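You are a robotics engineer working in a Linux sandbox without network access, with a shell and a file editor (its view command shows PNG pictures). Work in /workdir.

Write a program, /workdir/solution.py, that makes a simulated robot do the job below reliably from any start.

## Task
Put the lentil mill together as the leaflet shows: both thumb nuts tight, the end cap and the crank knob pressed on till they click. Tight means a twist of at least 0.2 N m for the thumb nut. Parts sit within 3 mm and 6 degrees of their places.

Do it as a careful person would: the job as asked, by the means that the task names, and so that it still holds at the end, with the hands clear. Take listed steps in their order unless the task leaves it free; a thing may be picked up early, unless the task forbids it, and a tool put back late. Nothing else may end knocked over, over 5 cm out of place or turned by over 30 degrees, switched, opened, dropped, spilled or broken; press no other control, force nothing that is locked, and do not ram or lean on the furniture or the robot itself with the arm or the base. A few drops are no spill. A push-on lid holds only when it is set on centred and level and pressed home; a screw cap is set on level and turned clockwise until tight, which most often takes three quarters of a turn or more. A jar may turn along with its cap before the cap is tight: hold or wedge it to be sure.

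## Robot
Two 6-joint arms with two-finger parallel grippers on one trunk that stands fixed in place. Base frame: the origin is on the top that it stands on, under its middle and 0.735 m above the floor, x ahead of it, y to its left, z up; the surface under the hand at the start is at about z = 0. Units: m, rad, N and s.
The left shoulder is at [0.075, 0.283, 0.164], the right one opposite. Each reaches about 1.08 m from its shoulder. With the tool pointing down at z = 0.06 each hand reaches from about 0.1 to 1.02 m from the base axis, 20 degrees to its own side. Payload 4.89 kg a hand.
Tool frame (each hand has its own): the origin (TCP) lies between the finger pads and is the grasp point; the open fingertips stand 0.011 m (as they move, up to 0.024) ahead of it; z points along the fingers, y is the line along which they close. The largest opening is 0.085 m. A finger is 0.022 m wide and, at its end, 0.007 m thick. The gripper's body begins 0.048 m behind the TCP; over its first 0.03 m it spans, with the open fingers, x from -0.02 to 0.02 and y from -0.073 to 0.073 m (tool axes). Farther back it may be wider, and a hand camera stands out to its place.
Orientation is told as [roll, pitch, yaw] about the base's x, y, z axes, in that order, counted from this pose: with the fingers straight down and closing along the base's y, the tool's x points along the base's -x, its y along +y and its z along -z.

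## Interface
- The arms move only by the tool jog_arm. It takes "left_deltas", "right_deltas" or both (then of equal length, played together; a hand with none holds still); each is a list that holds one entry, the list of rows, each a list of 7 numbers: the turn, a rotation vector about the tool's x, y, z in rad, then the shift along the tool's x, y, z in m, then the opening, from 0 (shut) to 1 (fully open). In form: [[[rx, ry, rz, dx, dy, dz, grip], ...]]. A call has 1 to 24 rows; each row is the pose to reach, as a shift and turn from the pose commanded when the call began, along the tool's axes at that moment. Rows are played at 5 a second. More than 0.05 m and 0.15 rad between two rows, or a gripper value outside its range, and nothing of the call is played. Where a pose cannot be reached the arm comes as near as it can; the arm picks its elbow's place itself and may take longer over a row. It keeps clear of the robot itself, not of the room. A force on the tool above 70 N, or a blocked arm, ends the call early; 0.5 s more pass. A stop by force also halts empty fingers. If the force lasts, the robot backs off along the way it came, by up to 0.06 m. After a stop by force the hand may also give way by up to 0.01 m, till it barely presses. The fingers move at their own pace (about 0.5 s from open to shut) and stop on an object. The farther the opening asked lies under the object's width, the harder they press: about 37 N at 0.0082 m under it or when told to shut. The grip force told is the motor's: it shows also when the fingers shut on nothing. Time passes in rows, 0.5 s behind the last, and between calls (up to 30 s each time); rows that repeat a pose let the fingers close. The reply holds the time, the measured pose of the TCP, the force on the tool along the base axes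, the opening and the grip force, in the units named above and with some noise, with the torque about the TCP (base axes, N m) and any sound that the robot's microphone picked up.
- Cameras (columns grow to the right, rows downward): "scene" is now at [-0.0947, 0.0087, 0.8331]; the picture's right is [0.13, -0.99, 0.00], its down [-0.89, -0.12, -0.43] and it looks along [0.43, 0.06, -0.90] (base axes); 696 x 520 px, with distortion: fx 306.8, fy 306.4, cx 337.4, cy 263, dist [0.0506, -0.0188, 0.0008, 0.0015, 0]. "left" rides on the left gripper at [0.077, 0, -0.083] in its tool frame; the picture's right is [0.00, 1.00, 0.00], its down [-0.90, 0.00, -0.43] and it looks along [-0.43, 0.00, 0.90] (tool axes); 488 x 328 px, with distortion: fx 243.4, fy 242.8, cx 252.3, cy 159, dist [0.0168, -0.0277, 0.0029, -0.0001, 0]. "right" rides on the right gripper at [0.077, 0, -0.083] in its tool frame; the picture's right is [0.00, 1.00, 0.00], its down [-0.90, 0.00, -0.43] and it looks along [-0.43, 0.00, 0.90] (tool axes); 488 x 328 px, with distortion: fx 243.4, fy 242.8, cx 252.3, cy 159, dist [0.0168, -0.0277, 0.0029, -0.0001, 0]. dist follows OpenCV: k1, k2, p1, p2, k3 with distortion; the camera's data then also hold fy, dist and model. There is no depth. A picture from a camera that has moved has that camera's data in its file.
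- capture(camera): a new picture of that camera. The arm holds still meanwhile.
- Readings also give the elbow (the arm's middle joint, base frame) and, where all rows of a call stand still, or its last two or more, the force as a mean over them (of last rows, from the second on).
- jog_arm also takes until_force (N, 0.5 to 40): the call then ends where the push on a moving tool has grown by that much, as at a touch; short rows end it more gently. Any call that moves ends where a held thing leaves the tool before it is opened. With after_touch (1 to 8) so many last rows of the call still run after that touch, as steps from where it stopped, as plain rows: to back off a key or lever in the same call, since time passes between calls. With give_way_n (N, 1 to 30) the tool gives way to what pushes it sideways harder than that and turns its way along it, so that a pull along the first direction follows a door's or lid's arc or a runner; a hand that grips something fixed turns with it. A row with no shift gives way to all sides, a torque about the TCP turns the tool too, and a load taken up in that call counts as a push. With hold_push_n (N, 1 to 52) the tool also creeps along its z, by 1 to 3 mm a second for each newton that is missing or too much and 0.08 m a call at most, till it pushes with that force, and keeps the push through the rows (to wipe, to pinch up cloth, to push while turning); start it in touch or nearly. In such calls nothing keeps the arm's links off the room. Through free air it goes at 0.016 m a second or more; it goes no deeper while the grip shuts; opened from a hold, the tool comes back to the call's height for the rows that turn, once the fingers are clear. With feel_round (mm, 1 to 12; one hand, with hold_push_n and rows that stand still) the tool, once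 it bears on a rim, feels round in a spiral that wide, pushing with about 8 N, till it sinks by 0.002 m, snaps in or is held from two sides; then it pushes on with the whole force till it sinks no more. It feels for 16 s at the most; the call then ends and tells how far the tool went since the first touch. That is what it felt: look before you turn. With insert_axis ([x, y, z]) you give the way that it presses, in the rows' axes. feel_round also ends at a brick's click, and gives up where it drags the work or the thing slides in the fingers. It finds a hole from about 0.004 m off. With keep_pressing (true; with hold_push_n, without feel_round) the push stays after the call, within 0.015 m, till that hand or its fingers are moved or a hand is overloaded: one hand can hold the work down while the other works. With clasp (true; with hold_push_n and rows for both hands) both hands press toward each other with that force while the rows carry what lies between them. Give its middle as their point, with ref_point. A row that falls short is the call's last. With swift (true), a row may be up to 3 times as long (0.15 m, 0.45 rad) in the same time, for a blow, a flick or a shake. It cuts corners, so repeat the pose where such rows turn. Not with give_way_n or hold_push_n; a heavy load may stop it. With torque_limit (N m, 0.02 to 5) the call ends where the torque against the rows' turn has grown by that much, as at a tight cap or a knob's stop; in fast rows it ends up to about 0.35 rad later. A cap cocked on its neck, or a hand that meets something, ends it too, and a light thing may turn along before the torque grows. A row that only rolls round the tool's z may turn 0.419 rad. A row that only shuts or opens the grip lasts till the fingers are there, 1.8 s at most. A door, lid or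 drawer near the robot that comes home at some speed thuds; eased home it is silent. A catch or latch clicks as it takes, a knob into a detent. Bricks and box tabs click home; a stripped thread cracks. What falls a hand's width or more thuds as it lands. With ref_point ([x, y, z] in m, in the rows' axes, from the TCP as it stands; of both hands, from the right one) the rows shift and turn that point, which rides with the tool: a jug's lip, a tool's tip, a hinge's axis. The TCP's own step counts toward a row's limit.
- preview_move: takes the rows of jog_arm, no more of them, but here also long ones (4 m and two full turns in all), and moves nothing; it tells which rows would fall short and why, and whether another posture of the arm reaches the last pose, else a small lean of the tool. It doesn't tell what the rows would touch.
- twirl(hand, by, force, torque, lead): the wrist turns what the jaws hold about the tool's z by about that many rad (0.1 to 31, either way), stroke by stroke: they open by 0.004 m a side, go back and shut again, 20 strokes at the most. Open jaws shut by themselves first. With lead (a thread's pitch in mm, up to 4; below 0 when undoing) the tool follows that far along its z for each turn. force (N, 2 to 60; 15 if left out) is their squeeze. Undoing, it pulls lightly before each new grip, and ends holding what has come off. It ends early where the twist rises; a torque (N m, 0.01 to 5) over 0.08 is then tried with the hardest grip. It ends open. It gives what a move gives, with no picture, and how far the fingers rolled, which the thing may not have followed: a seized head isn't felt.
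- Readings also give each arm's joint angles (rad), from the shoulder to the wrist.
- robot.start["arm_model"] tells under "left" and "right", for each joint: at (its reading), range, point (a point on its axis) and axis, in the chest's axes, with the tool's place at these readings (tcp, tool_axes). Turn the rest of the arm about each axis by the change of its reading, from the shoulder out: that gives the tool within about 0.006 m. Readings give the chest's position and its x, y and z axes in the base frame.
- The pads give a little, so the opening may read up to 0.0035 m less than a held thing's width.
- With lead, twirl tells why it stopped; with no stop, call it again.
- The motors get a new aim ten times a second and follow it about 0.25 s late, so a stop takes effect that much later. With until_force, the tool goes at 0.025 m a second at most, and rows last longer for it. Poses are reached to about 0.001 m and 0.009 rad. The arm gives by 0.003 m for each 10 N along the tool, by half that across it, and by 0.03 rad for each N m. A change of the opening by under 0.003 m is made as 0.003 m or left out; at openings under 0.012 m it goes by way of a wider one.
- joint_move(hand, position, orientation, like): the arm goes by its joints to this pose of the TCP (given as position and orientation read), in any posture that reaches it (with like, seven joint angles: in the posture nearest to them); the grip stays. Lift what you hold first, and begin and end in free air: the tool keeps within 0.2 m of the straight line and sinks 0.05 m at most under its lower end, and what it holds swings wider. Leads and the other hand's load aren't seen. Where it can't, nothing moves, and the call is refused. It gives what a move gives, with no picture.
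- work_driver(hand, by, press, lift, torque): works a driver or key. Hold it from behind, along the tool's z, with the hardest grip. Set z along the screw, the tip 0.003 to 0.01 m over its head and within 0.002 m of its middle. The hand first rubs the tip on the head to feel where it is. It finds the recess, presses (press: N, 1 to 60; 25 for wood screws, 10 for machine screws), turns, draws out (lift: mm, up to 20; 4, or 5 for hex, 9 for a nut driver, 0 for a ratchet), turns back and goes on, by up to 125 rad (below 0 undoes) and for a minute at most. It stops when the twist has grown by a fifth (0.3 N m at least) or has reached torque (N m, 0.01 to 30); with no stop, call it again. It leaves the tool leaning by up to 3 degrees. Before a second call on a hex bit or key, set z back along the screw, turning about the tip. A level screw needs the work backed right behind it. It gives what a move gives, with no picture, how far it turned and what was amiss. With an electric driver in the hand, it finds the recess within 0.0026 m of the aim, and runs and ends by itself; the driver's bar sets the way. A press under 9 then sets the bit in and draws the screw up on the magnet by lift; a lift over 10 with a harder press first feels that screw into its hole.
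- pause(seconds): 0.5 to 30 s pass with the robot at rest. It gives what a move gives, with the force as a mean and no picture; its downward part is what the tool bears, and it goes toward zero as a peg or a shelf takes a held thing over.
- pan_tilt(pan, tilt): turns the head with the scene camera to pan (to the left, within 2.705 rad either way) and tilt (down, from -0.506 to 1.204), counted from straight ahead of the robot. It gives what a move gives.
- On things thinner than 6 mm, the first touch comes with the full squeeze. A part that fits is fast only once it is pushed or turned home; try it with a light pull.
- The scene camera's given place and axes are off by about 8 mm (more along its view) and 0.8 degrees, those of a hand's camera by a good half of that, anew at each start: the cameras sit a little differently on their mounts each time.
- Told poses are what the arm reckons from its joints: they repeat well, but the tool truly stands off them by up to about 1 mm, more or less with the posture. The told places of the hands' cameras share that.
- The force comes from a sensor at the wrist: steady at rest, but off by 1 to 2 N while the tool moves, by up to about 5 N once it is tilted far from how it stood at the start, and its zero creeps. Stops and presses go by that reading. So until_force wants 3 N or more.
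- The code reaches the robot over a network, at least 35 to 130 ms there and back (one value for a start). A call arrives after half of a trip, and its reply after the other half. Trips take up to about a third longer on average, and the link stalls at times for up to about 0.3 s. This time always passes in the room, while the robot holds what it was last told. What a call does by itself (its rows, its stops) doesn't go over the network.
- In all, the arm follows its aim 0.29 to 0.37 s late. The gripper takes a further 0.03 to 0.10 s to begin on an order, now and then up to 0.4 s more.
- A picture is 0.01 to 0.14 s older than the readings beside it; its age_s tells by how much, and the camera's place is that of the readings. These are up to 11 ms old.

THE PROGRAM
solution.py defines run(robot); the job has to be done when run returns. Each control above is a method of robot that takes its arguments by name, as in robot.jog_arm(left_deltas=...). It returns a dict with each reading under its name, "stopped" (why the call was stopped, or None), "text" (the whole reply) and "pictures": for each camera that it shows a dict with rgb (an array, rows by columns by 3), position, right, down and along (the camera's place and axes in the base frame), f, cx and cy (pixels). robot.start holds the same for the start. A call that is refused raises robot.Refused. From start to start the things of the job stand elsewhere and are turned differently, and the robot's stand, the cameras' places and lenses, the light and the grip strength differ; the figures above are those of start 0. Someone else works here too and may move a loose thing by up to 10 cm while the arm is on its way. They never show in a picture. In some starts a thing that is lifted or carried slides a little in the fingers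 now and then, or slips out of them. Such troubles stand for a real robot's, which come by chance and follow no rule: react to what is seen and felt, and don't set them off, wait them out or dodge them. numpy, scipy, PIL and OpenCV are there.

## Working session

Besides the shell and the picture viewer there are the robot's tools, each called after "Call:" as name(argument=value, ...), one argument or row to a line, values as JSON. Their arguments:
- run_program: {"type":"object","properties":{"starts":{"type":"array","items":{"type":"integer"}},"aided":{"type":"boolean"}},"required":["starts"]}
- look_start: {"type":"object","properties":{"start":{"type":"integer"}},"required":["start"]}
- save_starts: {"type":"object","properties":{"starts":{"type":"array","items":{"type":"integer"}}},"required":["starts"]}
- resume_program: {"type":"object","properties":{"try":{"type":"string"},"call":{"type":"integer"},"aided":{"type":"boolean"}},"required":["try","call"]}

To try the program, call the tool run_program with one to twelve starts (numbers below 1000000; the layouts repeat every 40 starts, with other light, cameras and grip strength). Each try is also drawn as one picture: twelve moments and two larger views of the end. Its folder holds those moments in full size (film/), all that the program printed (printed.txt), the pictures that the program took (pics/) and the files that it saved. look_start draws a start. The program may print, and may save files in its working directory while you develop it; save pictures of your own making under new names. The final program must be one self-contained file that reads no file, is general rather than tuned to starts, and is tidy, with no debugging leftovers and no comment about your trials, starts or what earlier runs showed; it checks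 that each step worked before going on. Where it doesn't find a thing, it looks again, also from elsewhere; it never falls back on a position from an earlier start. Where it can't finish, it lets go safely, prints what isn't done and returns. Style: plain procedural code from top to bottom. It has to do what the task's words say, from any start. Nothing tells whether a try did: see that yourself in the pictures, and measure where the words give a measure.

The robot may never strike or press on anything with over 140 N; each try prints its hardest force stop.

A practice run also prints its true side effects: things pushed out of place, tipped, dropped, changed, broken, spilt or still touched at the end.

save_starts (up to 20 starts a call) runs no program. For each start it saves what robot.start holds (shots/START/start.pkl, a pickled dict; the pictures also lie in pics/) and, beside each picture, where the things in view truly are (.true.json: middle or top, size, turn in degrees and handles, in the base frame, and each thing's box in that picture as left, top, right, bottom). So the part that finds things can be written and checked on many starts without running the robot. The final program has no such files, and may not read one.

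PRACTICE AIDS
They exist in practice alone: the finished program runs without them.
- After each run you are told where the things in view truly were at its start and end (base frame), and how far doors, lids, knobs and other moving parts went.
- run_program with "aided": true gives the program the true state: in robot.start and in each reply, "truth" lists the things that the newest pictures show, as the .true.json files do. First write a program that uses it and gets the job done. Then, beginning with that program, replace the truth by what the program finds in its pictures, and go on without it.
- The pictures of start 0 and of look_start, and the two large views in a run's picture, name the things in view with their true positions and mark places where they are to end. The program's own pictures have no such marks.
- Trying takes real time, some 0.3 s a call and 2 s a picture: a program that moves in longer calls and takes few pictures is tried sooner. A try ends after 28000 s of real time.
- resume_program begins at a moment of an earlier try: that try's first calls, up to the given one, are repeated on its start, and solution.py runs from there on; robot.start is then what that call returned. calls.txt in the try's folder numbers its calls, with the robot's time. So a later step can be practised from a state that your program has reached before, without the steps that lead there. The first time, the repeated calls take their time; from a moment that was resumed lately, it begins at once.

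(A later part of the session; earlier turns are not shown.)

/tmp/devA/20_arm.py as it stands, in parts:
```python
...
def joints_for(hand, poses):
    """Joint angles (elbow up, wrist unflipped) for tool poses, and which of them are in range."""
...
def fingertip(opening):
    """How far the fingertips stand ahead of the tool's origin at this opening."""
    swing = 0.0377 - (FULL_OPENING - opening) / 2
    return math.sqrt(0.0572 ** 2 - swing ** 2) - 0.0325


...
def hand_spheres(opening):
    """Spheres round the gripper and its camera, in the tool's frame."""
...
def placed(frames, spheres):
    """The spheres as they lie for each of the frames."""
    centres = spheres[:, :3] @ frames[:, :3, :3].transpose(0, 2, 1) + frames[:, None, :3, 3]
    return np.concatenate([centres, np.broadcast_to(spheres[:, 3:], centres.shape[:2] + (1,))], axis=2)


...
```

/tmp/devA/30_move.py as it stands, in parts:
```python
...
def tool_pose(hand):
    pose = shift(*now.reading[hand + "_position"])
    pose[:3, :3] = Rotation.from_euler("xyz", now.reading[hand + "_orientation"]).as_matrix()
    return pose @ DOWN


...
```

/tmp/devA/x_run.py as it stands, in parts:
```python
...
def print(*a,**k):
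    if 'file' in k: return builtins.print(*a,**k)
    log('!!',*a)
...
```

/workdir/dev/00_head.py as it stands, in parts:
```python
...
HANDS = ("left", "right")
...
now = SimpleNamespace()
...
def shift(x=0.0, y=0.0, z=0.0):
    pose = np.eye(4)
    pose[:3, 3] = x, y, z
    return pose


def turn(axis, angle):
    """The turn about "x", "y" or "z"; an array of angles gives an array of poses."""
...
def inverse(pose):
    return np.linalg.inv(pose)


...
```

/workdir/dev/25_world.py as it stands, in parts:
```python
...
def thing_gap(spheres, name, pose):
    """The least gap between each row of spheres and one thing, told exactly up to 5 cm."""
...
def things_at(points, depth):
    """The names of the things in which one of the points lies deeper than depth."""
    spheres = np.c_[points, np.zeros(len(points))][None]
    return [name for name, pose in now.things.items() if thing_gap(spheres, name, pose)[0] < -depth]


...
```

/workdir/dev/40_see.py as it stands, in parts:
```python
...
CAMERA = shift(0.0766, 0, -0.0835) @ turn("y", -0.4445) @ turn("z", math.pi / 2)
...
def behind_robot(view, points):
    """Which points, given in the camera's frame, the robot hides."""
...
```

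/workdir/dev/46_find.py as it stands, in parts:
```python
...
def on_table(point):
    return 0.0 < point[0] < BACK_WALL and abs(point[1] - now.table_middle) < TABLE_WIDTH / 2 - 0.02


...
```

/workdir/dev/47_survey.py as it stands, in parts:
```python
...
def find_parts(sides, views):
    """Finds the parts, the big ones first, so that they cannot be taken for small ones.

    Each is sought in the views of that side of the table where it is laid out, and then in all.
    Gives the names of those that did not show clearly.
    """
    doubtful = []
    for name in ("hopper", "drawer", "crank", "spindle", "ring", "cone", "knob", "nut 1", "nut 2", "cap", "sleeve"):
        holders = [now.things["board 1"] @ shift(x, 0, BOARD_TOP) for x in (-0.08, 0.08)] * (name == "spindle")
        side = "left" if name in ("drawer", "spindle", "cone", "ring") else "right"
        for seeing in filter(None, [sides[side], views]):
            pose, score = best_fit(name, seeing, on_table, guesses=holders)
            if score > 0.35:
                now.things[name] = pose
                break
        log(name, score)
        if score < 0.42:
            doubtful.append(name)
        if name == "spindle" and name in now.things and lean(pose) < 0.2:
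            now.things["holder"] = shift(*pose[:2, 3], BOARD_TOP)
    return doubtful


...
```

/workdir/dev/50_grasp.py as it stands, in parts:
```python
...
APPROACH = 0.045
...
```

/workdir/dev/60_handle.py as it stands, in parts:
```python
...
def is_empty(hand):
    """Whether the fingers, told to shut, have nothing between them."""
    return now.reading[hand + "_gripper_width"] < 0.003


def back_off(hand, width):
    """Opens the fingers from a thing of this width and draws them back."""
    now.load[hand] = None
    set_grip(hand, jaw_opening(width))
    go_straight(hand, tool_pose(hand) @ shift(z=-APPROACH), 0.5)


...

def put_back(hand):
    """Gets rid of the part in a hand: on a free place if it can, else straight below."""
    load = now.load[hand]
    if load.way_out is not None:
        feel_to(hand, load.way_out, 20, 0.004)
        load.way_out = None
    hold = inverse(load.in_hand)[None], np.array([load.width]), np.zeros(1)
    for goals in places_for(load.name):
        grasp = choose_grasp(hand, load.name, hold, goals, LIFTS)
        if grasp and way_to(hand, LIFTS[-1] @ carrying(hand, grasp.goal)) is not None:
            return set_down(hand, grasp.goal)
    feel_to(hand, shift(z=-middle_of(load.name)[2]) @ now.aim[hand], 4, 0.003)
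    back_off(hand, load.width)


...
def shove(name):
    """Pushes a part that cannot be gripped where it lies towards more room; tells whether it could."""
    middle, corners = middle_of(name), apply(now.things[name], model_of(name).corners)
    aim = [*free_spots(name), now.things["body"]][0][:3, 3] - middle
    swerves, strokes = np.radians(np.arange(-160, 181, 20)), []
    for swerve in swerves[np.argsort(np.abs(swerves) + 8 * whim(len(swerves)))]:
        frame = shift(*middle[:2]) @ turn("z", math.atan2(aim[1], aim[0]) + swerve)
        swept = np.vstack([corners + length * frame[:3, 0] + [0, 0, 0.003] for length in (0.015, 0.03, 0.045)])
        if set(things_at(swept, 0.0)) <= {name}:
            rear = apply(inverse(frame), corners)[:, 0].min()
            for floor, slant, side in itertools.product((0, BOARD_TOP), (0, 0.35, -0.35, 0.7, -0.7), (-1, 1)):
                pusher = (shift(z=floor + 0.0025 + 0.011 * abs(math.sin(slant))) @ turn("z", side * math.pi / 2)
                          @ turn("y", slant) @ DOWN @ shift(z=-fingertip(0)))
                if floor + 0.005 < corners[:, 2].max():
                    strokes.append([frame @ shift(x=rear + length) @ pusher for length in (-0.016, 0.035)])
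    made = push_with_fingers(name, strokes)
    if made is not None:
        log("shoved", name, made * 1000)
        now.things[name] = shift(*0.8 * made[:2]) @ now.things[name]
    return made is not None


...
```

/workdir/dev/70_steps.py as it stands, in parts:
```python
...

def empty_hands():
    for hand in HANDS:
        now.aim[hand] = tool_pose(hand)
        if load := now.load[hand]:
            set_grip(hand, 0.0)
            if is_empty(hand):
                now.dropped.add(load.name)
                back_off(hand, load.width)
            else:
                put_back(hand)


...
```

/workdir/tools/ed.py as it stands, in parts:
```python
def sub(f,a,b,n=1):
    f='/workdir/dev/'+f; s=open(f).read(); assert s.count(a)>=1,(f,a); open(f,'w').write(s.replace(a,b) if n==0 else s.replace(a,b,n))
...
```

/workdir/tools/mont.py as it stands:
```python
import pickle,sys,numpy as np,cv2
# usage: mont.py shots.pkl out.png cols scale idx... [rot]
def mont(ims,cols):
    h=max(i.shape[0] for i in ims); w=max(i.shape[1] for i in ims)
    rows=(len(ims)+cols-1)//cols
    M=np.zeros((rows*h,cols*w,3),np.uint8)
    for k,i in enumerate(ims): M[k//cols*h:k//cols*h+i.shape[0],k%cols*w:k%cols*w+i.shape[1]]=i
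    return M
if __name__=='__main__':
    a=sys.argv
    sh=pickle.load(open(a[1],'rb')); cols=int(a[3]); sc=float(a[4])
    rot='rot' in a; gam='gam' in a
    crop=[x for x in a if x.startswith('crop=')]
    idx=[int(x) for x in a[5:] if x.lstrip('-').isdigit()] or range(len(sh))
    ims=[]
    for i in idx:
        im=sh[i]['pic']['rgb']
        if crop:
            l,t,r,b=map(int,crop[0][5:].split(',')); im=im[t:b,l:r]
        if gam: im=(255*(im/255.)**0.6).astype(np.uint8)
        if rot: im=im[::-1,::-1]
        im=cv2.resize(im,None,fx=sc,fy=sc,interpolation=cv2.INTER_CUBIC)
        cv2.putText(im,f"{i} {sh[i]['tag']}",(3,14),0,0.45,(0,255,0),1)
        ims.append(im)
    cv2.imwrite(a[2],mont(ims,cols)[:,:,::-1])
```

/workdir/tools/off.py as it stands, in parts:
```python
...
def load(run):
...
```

```bash
cd /workdir && cat dev/40_see.py; cat dev/x_lib.py dev/x_run.py; cat tools/off.py tools/resurvey.py
```

```text
# ---------------------------------------------------------------------------------------------
# Seeing: matching the models' edges to pictures
# ---------------------------------------------------------------------------------------------

# A hand camera in its tool's frame: x along the picture's rows, y down its columns, z ahead.
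CAMERA = shift(0.0766, 0, -0.0835) @ turn("y", -0.4445) @ turn("z", math.pi / 2)


def shading(colour):
    """A picture's slopes along its rows and down its columns, and its local brightness."""
    smooth = cv2.GaussianBlur(colour, (0, 0), 0.7)
    across, down = (cv2.Sobel(smooth, cv2.CV_32F, *order, scale=1 / 8) for order in ((1, 0), (0, 1)))
    return across, down, cv2.GaussianBlur(colour.mean(axis=2), (0, 0), 2) + 25


def make_view(camera, picture):
    """A picture with its camera's data and the spheres round those parts of the robot that it shows."""
    told = np.eye(4)
    told[:3] = np.array([picture[key] for key in ("right", "down", "along", "position")]).T
    colour = picture["rgb"].astype(np.float32)
    spheres = [MAST_SPHERES[:-8]]
    for hand in HANDS:
        tool = told @ inverse(CAMERA) if hand == camera else tool_pose(hand)
        gripper = hand_spheres(max(0.0, now.reading[hand + "_gripper_width"])).copy()
        gripper[gripper[:, 3] == 0.012, 3] += 0.004
        spheres.append(placed(tool[None], gripper[gripper[:, 2] > -0.07] if hand == camera else gripper)[0])
        spheres += [link[0] for link in arm_spheres(hand, joint_angles(hand)[None])]
    spheres = np.vstack(spheres)
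    x, y, z = apply(inverse(told), spheres[:, :3]).T
    radius = spheres[:, 3]
    ahead = (radius > 0) & (z > 1.5 * radius) & (np.hypot(x, y) < 1.5 * z + 2 * radius)
    return SimpleNamespace(
        camera=camera, told=told, colour=colour, lens=picture["dist"], size=np.array(colour.shape[1::-1]),
        focal=np.array([picture["f"], picture["fy"]]), centre=np.array([picture["cx"], picture["cy"]]),
        shading=shading(colour), matches={}, robot=spheres[ahead])


def take_view(camera):
    return make_view(camera, record(now.robot.capture(camera=camera))["pictures"][camera])


def camera_pose(view):
    return view.told @ now.mount[view.camera]


def to_pixels(view, points):
    """Where points, given in the camera's frame, show in the picture."""
    k1, k2, p1, p2 = view.lens[:4]
    x, y = np.moveaxis(points[..., :2] / np.maximum(points[..., 2:], 1e-3), -1, 0)
    square = np.minimum(x * x + y * y, 2.4)
    grow = 1 + k1 * square + k2 * square ** 2
    return np.stack([x * grow + 2 * p1 * x * y + p2 * (square + 2 * x * x),
                     y * grow + p1 * (square + 2 * y * y) + 2 * p2 * x * y], axis=-1) * view.focal + view.centre


def sight_lines(view, pixels):
    """The directions, in the camera's frame, in which it sees these pixels."""
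    lines = np.c_[(pixels - view.centre) / view.focal, np.ones(len(pixels))]
    for _ in range(4):
        lines[:, :2] += (pixels - to_pixels(view, lines)) / view.focal
    return lines


def sample(image, pixels, method=cv2.INTER_CUBIC):
    pixels = pixels.astype(np.float32)
    return cv2.remap(image, pixels[..., 0], pixels[..., 1], method, borderMode=cv2.BORDER_REPLICATE)


def behind_solids(shape, points, eye):
    """Which points the shape hides from the eye; all are given in the shape's frame."""
    depth = points @ shape.planes[:, :3].T + shape.planes[:, 3] + 0.3 * MM
    slope = (eye - points) @ shape.planes[:, :3].T + 1e-12
    crossing = -depth / slope
    enter = np.maximum.reduceat(np.where(slope < 0, crossing, 0), shape.plane_starts, axis=1)
    leave = np.minimum.reduceat(np.where(slope > 0, crossing, 1), shape.plane_starts, axis=1)
    return (np.maximum(enter, 0) < np.minimum(leave, 1)).any(axis=1)


def behind_robot(view, points):
    """Which points, given in the camera's frame, the robot hides."""
    centres = apply(inverse(camera_pose(view)), view.robot[:, :3])
    distance = np.linalg.norm(points, axis=1, keepdims=True)
    towards = (points / distance) @ centres.T
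    along = np.minimum(towards, distance)
    miss = (centres ** 2).sum(axis=1) - 2 * along * towards + along ** 2
    return (miss < (view.robot[:, 3] + 0.9 * MM) ** 2).any(axis=1)


def in_sight(view, points):
    """Which points, given in the camera's frame, are in the picture and not behind the robot."""
    pixels = to_pixels(view, points)
    inside = np.all((pixels > 3) & (pixels < view.size - 4), axis=1) & (points[:, 2] > 0.02)
    return inside & ~behind_robot(view, points) & (view.camera not in now.blind)


def shows(view, points):
    """Which points, given in the base frame, are in sight."""
    return in_sight(view, apply(inverse(camera_pose(view)), np.reshape(points, (-1, 3))))


def tints(view, points):
    """How much redder and how much bluer than green the picture is at points of the base frame."""
    pixels = to_pixels(view, apply(inverse(camera_pose(view)), points))
    column, row = np.clip(pixels.round().astype(int), 0, view.size - 1).T
    red, green, blue = np.log(cv2.blur(view.colour, (3, 3))[row, column] + 8).T
    return np.c_[red - green, blue - green]


def behind_things(points, eye, skip):
    """Which points, given in the base frame, other known things hide from the eye."""
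    hidden = np.zeros(len(points), bool)
    middle = points.mean(axis=0)
    spread = np.linalg.norm(points - middle, axis=1).max()
    for name, pose in now.things.items():
        shape = model_of(name)
        offset = apply(pose, shape.middle) - middle
        ray = unit(eye - middle)
        if name not in skip and np.linalg.norm(offset - max(0, offset @ ray) * ray) < shape.radius + spread:
            local = inverse(pose)
            hidden |= behind_solids(shape, apply(local, points), apply(local, eye))
    return hidden


def facing(shape, eye):
    """The numbers of the edge points that show from an eye, given in the shape's frame."""
    faces = [((eye - shape.points) * normals).sum(axis=1) > 0 for normals in (shape.first, shape.second)]
    shown = np.flatnonzero(np.where(shape.sharp, faces[0] | faces[1], faces[0] ^ faces[1]))
    return shown[~behind_solids(shape, shape.points[shown], eye)]


def outline(view, name, pose):
    """The numbers of a thing's edge points that show when it has this pose in the camera's frame."""
    shape, camera = model_of(name), camera_pose(view)
    shown = facing(shape, inverse(pose)[:3, 3])
    shown = shown[in_sight(view, apply(pose, shape.points[shown]))]
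    if len(shown):
        shown = shown[~behind_things(apply(camera @ pose, shape.points[shown]), camera[:3, 3], [name])]
    return shown


def drawn(view, shape, pose, shown):
    """The pixels of edge points, the edges' normals there, and their lengths in pixels."""
    points = shape.points[shown]
    pixels = to_pixels(view, apply(pose, points))
    runs = to_pixels(view, apply(pose, points + shape.tangents[shown] * shape.lengths[shown, None])) - pixels
    return pixels, unit(runs[:, ::-1] * [1, -1]), np.linalg.norm(runs, axis=1)


def edge_strength(across, down, light, nx, ny):
    """How clear an edge with the normal (nx, ny) is in a shading, from 0 to 1, and its slope."""
    slope = np.linalg.norm(across * nx + down * ny, axis=2)
    sideways = np.linalg.norm(across * ny - down * nx, axis=2)
    contrast = np.maximum(0, slope - sideways) / light
    return contrast ** 2 / (contrast ** 2 + 0.06 ** 2), slope


def find_edges(view, pixels, normals, reach):
    """For each pixel, the best edge within reach along its normal, and how clear that is."""
    offsets = np.arange(-reach - 0.5, reach + 0.6, 0.5)
    lines = pixels[:, None] + offsets[:, None] * normals[:, None]
    clear, slope = edge_strength(*(sample(image, lines) for image in view.shading), *normals.T[..., None, None])
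    before, here, after = slope[:, :-2], slope[:, 1:-1], slope[:, 2:]
    worth = ((here >= before) & (here > after)) * clear[:, 1:-1] * np.sqrt(here)
    best = (worth * np.exp(-1.5 * (offsets[1:-1] / reach) ** 2)).argmax(axis=1)
    peak = np.arange(len(pixels)), best
    fine = 0.25 * (after - before)[peak] / np.maximum(1e-3, (2 * here - before - after)[peak])
    found = pixels + (offsets[1:-1][best] + np.clip(fine, -0.25, 0.25))[:, None] * normals
    return found, clear[:, 1:-1][peak] * (worth[peak] > 0)


def find_outline(view, pixels, normals, reach):
    """The pixels shifted and scaled all alike to where their edges are clearest, and how clear that is."""
    steps = np.stack(np.meshgrid(*[np.arange(-reach, reach + 1, 2.0)] * 2), axis=-1).reshape(-1, 2)
    some = slice(None, None, 1 + len(pixels) // 80)
    fits = []
    for growth in (0, -0.025, 0.025, -0.05, 0.05):
        grown = pixels + growth * (pixels - pixels.mean(axis=0))
        shadings = (sample(image, grown[some, None] + steps, cv2.INTER_NEAREST) for image in view.shading)
        clear = edge_strength(*shadings, *normals[some].T[..., None, None])[0].mean(axis=0)
        fits.append((grown + steps[clear.argmax()], np.full(len(pixels), clear.max())))
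    return max(fits, key=lambda fit: fit[1][0])


def fit_edges(sightings, spread, reaches):
    """Finds the values that bring the models' edges onto the pictures' edges.

    sightings(values) lists (view, name, pose in that camera's frame); the values are expected
    within spread of zero. Returns them and the share of the outline that was found.
    """
    spread = np.asarray(spread, float)
    values, share = np.zeros(len(spread)), 0.0
    for reach in reaches:
        matches = []
        for view, name, pose in sightings(values):
            shown = outline(view, name, pose)
            if len(shown) < 8:
                matches.append(None)
                continue
            pixels, normals, lengths = drawn(view, model_of(name), pose, shown)
            found = (find_outline if reach > 8 else find_edges)(view, pixels, normals, reach)
            matches.append((shown, normals, np.minimum(lengths, 6), *found))
        if not any(matches):
            return values, 0.0
        lengths, clear = (np.concatenate([match[k] for match in matches if match]) for k in (2, 4))

        def misses(values):
            return np.concatenate([
                ((to_pixels(view, apply(pose, model_of(name).points[match[0]])) - match[3]) * match[1]).sum(axis=1)
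                for (view, name, pose), match in zip(sightings(values), matches) if match])

        miss = misses(values)
        jacobian = np.array([misses(values + 0.001 * step) - miss for step in np.diag(spread)]).T / 0.001
        change = np.zeros(len(spread))
        for scale in np.geomspace(reach, np.clip(reach / 5, 0.35, 3), 5):
            weight = 0.5 * lengths * clear / (1 + ((miss + jacobian @ change) / scale) ** 2) ** 2
            normal = (jacobian.T * weight) @ jacobian + np.eye(len(spread))
            change = -np.linalg.solve(normal, (jacobian.T * weight) @ miss + values / spread)
        values = values + change * spread
        share = (lengths * clear * np.exp(-(miss + jacobian @ change) ** 2 / 1.0)).sum() / lengths.sum()
    return values, share


def moved(shape, pose, step):
    """The pose after a step in the base's axes that turns about the shape's middle."""
    middle = apply(pose, shape.middle)
    return shift(*middle) @ nudge(step) @ shift(*-middle) @ pose


def refine(name, pose, views, spread, reaches=(4, 3, 2, 1.5), pivot=None):
    """The pose of a thing that suits the views best, and the share of its outline that shows.

    The spread is told in the frame of the pivot, or else in the base's axes about the thing's middle.
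    """
    pivot = shift(*apply(pose, model_of(name).middle)) if pivot is None else pivot
    cameras, local = [inverse(camera_pose(view)) for view in views], inverse(pivot) @ pose

    def sightings(step):
        trial = pivot @ nudge(step) @ local
        return [(view, name, camera @ trial) for view, camera in zip(views, cameras)]

    step, share = fit_edges(sightings, spread, reaches)
    return pivot @ nudge(step) @ local, share


import pickle,time,os
np.set_printoptions(precision=2,suppress=True,linewidth=200,legacy='1.25')
SH=[]; TR={}; CALLS=[0]
NAMES={'mill body':'body','flour drawer':'drawer','mill spindle':'spindle','grinding cone':'cone','grinding ring':'ring','mill hopper':'hopper','spacer sleeve':'sleeve','mill crank':'crank','thumb nut':'nut','spindle end cap':'cap','wooden crank knob':'knob','lentil mill leaflet':'leaflet','mill parts board':'board'}
def log(*a):
    with open('log.txt','a') as f: print('[%d %.0fs]'%(CALLS[0],now.reading['clock']),*[('%.4g'%x if isinstance(x,float) else x) for x in a],file=f)
def from_truth():
    now.things={}; cnt={}
    for i,t in enumerate(TR.values()):
        k=NAMES[t['name']]; cnt[k]=cnt.get(k,0)+1
        now.things[k+' %d'%cnt[k] if k in('nut','board') else k]=shift(*t['centre'])@turn('z',np.radians(t['yaw']))@turn('x',np.radians(t['tilt']) if t['tilt']>40 else 0)@shift(*-MODELS[k].middle)@shift(z=-0.0075 if t['size'][2]==0.025 else 0)
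class Spy:
    """counts calls, keeps pictures and truth"""
    def __init__(s,r): s.r=r; s.start=r.start; s.Refused=r.Refused
    def __getattr__(s,k):
        f=getattr(s.r,k)
        def g(**kw):
            CALLS[0]+=1; r=f(**kw)
            if k=='capture':
                cam=kw['camera']
                SH.append(dict(tag=getattr(now,'tag',''),call=CALLS[0],cam=cam,pic=r['pictures'][cam],truth=r.get('truth'),things=dict(now.things),mount=dict(now.mount),tint=dict(now.tint),middle=now.table_middle,seated=list(now.seated),load={h:l and dict(vars(l)) for h,l in now.load.items()},reading={k:v for k,v in now.reading.items() if k not in('pictures','truth','text','arm_model')}))
                pickle.dump(SH.pop(),open('shots.pks','ab'))
            elif 'short' in r.get('text','') or 'fell' in r.get('text',''): log('  <short>',k,[l[:300] for l in r['text'].split('\n') if 'short' in l or 'fell' in l])
            elif r.get('stopped') and 'as was asked;' not in r['stopped'] or r.get('heard') or k=='twirl': log('  <%s>'%k,r.get('stopped'),r.get('heard'),r.get('fingers rolled'))
            return r
        return g
def checkpoint(tag):
    pickle.dump((CALLS[0],{k:v for k,v in vars(now).items() if k not in('robot','reading')}),open(f'cp_{tag}.pkl','wb')); log('checkpoint',tag,'cpu %.0f'%time.process_time())
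def restore(robot,path):
    CALLS[0],d=pickle.load(open(path,'rb')); vars(now).update(d); now.robot=Spy(robot); now.reading=dict(robot.start); now.reading.update(robot.pause(seconds=0.5)); CALLS[0]+=1
def force(h): return np.array(now.reading[h+'_force'])
def rel(name): return step_between(now.things['body']@SEATS[name],now.things[name])*1000

def init(robot): begin(Spy(robot))
import builtins
def print(*a,**k):
    if 'file' in k: return builtins.print(*a,**k)
    log('!!',*a)
_run,_persist=run,persist
def persist(step,*a):
    now.tag=tag='_'.join([step.__name__,*a]).replace(' ','')
    def guarded(*a):
        try: return step(*a)
        except (Failed,now.robot.Refused): raise
        except Exception as e:
            import traceback; log('CRASH',traceback.format_exc()[-900:]); raise Failed('crash')
    guarded.__name__=step.__name__
    ok=_persist(guarded,*a)
    if ok: checkpoint(tag)
    else: builtins.print('FAILED',tag)
    return ok
def run(robot): _run(Spy(robot))
import glob,pickle,sys,time
for f in sorted(glob.glob('/workdir/dev/[0-9]*.py')): exec(compile(open(f).read(),f,'exec'))
exec(open('/workdir/dev/x_lib.py').read())
sys.path.insert(0,'/workdir/tools')
from mont import mont
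np.set_printoptions(precision=2,suppress=True,linewidth=170)
now.blind=[]
def load(run):
    sh=pickle.load(open(f'/workdir/runs/{run}/shots.pkl','rb')); TR.clear()
    now.mount={c:np.eye(4) for c in('left','right','scene')}; now.things={}; now.load={h:None for h in HANDS}
    vs=[]
    for s in sh:
        now.reading=s['reading']; v=make_view(s['cam'],s['pic']); v.tag=s['tag']; v.reading=s['reading']; vs.append(v)
        for t in s.get('truth') or []:
            if 'size' in t: TR[(t['name'],tuple(t['centre']))]=t
    return vs
def overlay(view,shape,pose,size=300,pad=1.25,both=False,text='',gam=0.6):
    C=inverse(camera_pose(view))@pose
    sh=facing(shape,inverse(C)[:3,3]); sh=sh[in_sight(view,apply(C,shape.points[sh]))]; px=to_pixels(view,apply(C,shape.points[sh])); al=to_pixels(view,apply(C,shape.corners))
    c=(al.min(0)+al.max(0))/2; r=np.ptp(al,axis=0).max()/2*pad+3; k=size/(2*r)
    M=np.array([[k,0,size/2-k*c[0]],[0,k,size/2-k*c[1]]])
    im=cv2.warpAffine(view.colour,M,(size,size),flags=cv2.INTER_CUBIC)
    im=(255*(np.clip(im,0,255)/255.)**gam).astype('u1')
    for p in px@M[:,:2].T+M[:,2]: cv2.circle(im,(int(p[0]*4),int(p[1]*4)),3,(0,255,0),-1,cv2.LINE_AA,2)
    im=im[::-1,::-1].copy(); cv2.putText(im,text,(2,12),0,0.42,(255,0,255),1)
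    return im
def show(ims,cols,f='a'): cv2.imwrite(f'/workdir/pics/{f}.png',mont(ims,cols)[:,:,::-1])
def shots(run):
    out=[]
    with open(f'/workdir/runs/{run}/shots.pks','rb') as f:
        while True:
            try: out.append(pickle.load(f))
            except EOFError: return out
def state(s):
    now.reading=s['reading']; now.things=dict(s['things']); now.mount=s['mount']; now.load={h:l and SimpleNamespace(**l) for h,l in s['load'].items()}
    now.tint={'left':(0,0),'right':(0,0),**s.get('tint')}; now.table_middle=s.get('middle'); now.seated=s.get('seated'); now.surveyed=True; now.chance=np.random.default_rng(0); now.attempt=0; now.missed=[]; now.trail={}; now.laid=[]; now.dropped=set(); now.bumps=0; now.blind=[h for h in HANDS if h not in s.get('tint') and len(s.get('tint'))>1]
    now.opening={h:s['reading'][h+'_gripper_width'] for h in HANDS}
    v=make_view(s['cam'],s['pic']); v.tag=s['tag']; v.call=s['call']; return v
# replays find_parts on the saved surveys of runs: two.sh tools/resurvey.py 033 031
import sys; A_=sys.argv[1:]; sys.argv=sys.argv[:1]
exec(open('/workdir/tools/cmp.py').read())
def replay(d):
    global log
    S=shots(d[14:]); k=next((i for i,s in enumerate(S) if 'board 1' in s['things']),None)
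    if k is None: return
    S0=[s for s in S[:k] if s['tag'] in('survey','body') and s['cam']!='scene']; V=[state(s) for s in S0]; state(S[k])
    T={}
    for s in S[:k]:
        for t in s['truth'] or []:
            if 'size' in t: T[(t['name'],)+tuple(np.round(t['centre'][:2],2))]=t
    now.things={n:P for n,P in now.things.items() if kind_of(n) in('body','board','leaflet')}; now.seated=[]
    sides={h:[v for v in V if v.tag=='survey' and v.camera==h] for h in HANDS}; sc={}
    log=lambda n,s,*a: sc.__setitem__(n,s); t0=time.time(); find_parts(sides,V); out=[]
    for n in SEATS:
        if n not in now.things: out.append('-%s(%.2f)'%(n,sc[n])); continue
        r=diff({'truth':list(T.values()),'things':now.things},n)
        if not r: out.append('?%s(%.2f)'%(n,sc[n])); continue
        e=np.linalg.norm(r[0]); tt=abs(r[1]-r[2]) if not model_of(n).reversible else abs(min(r[1],180-r[1])-min(r[2],180-r[2]))
        if e>6 or tt>25 or sc[n]<0.45: out.append('%s(%.2f e%d t%d)'%(n,sc[n],e,tt))
    print(d[14:],'%.0fs'%(time.time()-t0),*out,flush=True)
for d in sorted(sum((glob.glob(f'/workdir/runs/{r}*') for r in A_[1:]),[]))[int(A_[0])::2]: replay(d)
```

```bash
cd /workdir && python3 - <<'E'
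import cv2,sys
sys.path.insert(0,'tools')
from mont import mont
ims=[]
for n in ['184_left','189_right','192_right','198_right','204_right','206_right','210_right','212_right','214_right']:
    im=cv2.imread(f'runs/036_start210/pics/{n}.png')[::-1,::-1].copy(); cv2.putText(im,n,(3,16),0,0.6,(255,0,255),2); ims.append(im)
cv2.imwrite('pics/a.png',mont(ims,3))
E
ls runs/036_start210/film; grep -n capture runs/036_start210/calls.txt | sed -n '38,48p' | tr '\n' ';'
```

```text
00_0s.png
01_65s.png
02_97s.png
03_216s.png
04_370s.png
05_585s.png
06_809s.png
07_1116s.png
08_1380s.png
09_1696s.png
10_1985s.png
11_2378s.png
152:152 475.8 s capture;157:157 490.0 s capture;159:159 496.7 s capture;164:164 529.3 s capture;170:170 539.6 s capture;172:172 543.8 s capture;175:175 552.0 s capture;177:177 554.4 s capture;179:179 557.1 s capture;181:181 560.2 s capture;183:183 562.8 s capture;
```

View /workdir/pics/a.png

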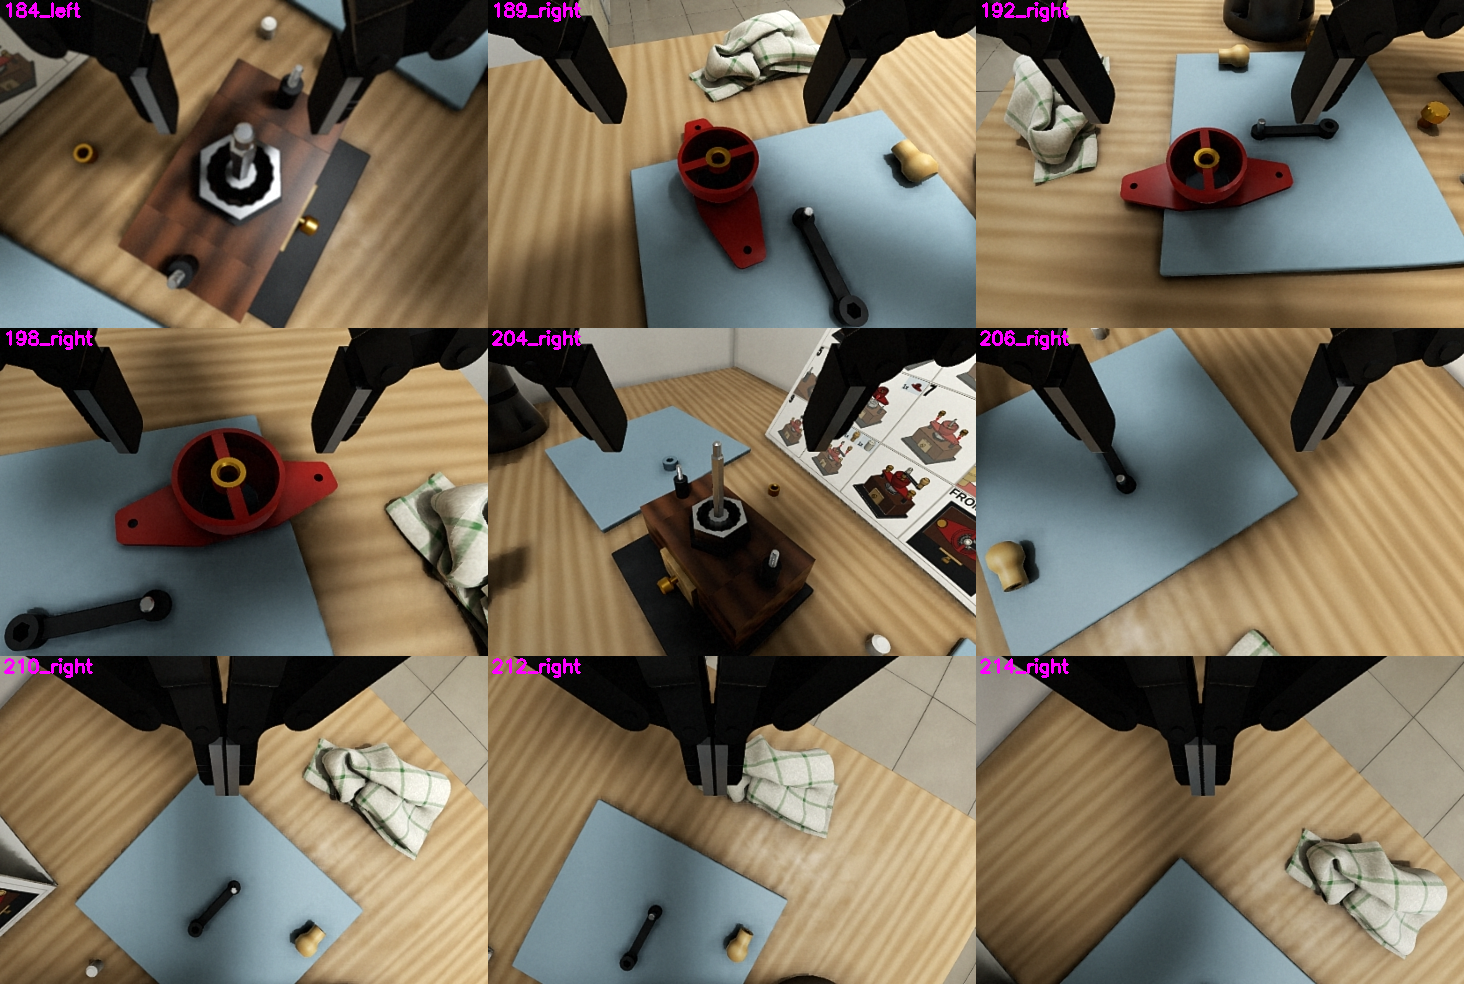

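```bash
cd /workdir && cat > /tmp/g.py <<'E'
exec(open('/workdir/tools/off.py').read())
import json
def V(run,n):
    j=json.load(open(f'/workdir/runs/{run}/pics/{n}.json')); T=np.eye(4); T[:3]=np.array([j[k] for k in('right','down','along','position')]).T; return T@inverse(CAMERA)
H=shift(0.391,-0.52,0.01)@turn('z',np.radians(95))
for n in('198_right','204_right'):
    T=V('036_start210',n); print(n,T[:3,3],T[:3,:3].T)
T=V('036_start210','198_right')@shift(z=APPROACH); L=inverse(H)@T; print(L[:3,3]*1000,L[:3,:3].T)
for w in(0.082,0.068,0.056,0.03):
    s=placed(L[None],hand_spheres(w)); print(w,'tip',(L@shift(z=fingertip(w)))[:3,3]*1000,'gap',thing_gap(s,'hopper',np.eye(4))*1000,'low',(s[0,:,2]-s[0,:,3]).min()*1000)
print(joints_for('right',T[None]))
E
python3 /tmp/g.py; grep -h "passed its limit" runs/03*/log.txt | cut -c1-120; grep -h -A1 "pregrasp hopper" runs/03[1345]*/log.txt | grep -v "^--" | paste - - | sed 's/.*tool//' | cut -c1-100 | awk '{print}' | sort -k5 | awk 'NR%3==0' | head -30
```

```text
198_right [ 0.39 -0.52  0.1 ] [[-0.98  0.18  0.  ]
 [ 0.18  0.98  0.  ]
 [-0.    0.   -1.  ]]
204_right [ 0.27 -0.14  0.22] [[-0.47 -0.81 -0.35]
 [-0.87  0.5   0.  ]
 [ 0.17  0.3  -0.94]]
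[ 0.8   1.51 43.02] [[ 0.26  0.96  0.  ]
 [ 0.96 -0.26  0.  ]
 [ 0.    0.   -1.  ]]
0.082 tip [ 0.8   1.52 31.23] gap [6.56] low 31.114921325577694
0.068 tip [ 0.8   1.53 26.33] gap [-0.26] low 26.21797634879693
0.056 tip [ 0.81  1.53 23.23] gap [-6.22] low 23.120113791788793
0.03 tip [ 0.81  1.53 19.23] gap [-17.99] low 19.12206078343165
(array([[-0.69, -0.11,  2.52,  2.41,  1.57, -0.51]]), array([ True]))
 [ 0.    0.05 -1.  ] 0.068 1.147	[223 563s] grip 0.068 43.8
 [ 0. -0. -1.] 0.068 0.755	[334 920s] grip 0.0671 26.1
 [ 0. -0. -1.] 0.068 0.7576	[199 542s] grip 0.0673 31.6
 [ 0. -0. -1.] 0.068 0.7635	[243 622s] grip 0.0679 38.9
 [ 0. -0. -1.] 0.068 0.7703	[164 466s] grip 0.0673 27.1
 [ 0. -0. -1.] 0.068 0.7915	[149 417s] grip 0.068 36.9
 [-0.09 -0.01 -1.  ] 0.068 0.7964	[637 1632s] grip 0.0673 33.5
 [ 0.  0. -1.] 0.068 0.8128	[150 420s] grip 0.068 41.4
 [ 0. -0. -1.] 0.068 0.8346	[162 443s] grip 0.0672 24.7
 [ 0. -0. -1.] 0.068 0.8581	[221 539s] grip 0.068 23.9
 [-0. -0. -1.] 0.068 0.7537	[234 560s] grip 0.0672 31.9
 [-0. -0. -1.] 0.068 0.7733	[159 447s] grip 0.068 35.4
 [-0.25  0.07 -0.97] 0.068 0.8271	[169 448s] grip 0.068 43.7
 [-0.07 -0.1  -0.99] 0.068 0.8425	[215 529s] grip 0.0672 22.8
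 [-0.26 -0.   -0.97] 0.068 0.9128	[417 1121s] grip 0.068 42.3
 [-0.27  0.67 -0.69] 0.068 1.124	[201 504s] grip 0.0671 43.2
```

```bash
cd /workdir && sed -i 's/run=sys.argv\[1\]/RUN=sys.argv[1]/; s/{run}/{RUN}/' /tmp/m.py && python3 /tmp/m.py 033_start22
```

```text
loaded (84, 84)
views 14 (183, 189)
cal (189, 195)
foot (197, 365)
hopper 0.84 (208, 365); drawer 0.69 (206, 365); crank 0.73 (225, 365); spindle 0.50 (240, 365); ring 0.67 (232, 365); cone 0.69 (248, 365); knob 0.60 (251, 365); nut 1 0.74 (254, 365); nut 2 0.72 (254, 365); cap 0.78 (274, 365); sleeve 0.77 (274, 365); 86.18040370941162
after (226, 365)
grasps (227, 365)
cone (227, 365)
knob (227, 365)
nut 1 (227, 365)
```

```bash
cd /workdir && python3 - <<'E'
exec(open('tools/ed.py').read())
sub('40_see.py','''    """Which points, given in the camera's frame, the robot hides."""
''','''    """Which points, given in the camera's frame, the robot hides."""
    if len(points) > 3000:
        return np.concatenate([behind_robot(view, half) for half in np.array_split(points, 2)])
''')
sub('47_survey.py','''        log(name, score)
''','''        log(name, score)
        for view in views:
            view.matches.clear()
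''')
sub('70_steps.py','''def empty_hands():
    for hand in HANDS:
        now.aim[hand] = tool_pose(hand)
''','''def empty_hands():
    """Frees the hands of whatever a step that broke off has left in them."""
    for hand in HANDS:
        now.aim[hand], width = tool_pose(hand), now.reading[hand + "_gripper_width"]
''')
sub('70_steps.py','''            else:
                put_back(hand)
''','''            else:
                put_back(hand)
        elif now.opening[hand] == 0 and not is_empty(hand):
            back_off(hand, width)
''')
sub('60_handle.py','''        if set(things_at(swept, 0.0)) <= {name}:''','''        if set(things_at(swept, 0.0)) <= {name} and on_table(middle + 0.1 * frame[:3, 0]):''')
E
(python3 /tmp/m.py 033_start22 > /tmp/m.txt 2>&1 &) ; python3 - <<'E'
import cv2,sys,glob,numpy as np,json
sys.path.insert(0,'tools')
from mont import mont
ims=[]
for f in sorted(glob.glob('runs/036_start210/pics/*.png'),key=lambda f:int(f.split('/')[-1].split('_')[0])):
    n=int(f.split('/')[-1].split('_')[0])
    if n<205: continue
    im=cv2.imread(f); b,g,r=im.astype(int).transpose(2,0,1); red=((r>2.2*g+10)&(r>60)).sum()
    if red>500:
        im=cv2.resize(im[::-1,::-1].copy(),(305,205),interpolation=cv2.INTER_AREA); cv2.putText(im,f.split('/')[-1][:-4],(3,16),0,0.5,(255,0,255),2); ims.append(im)
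print(len(ims))
cv2.imwrite('pics/a.png',mont(ims[:30],5))
E
```

```text
91
```

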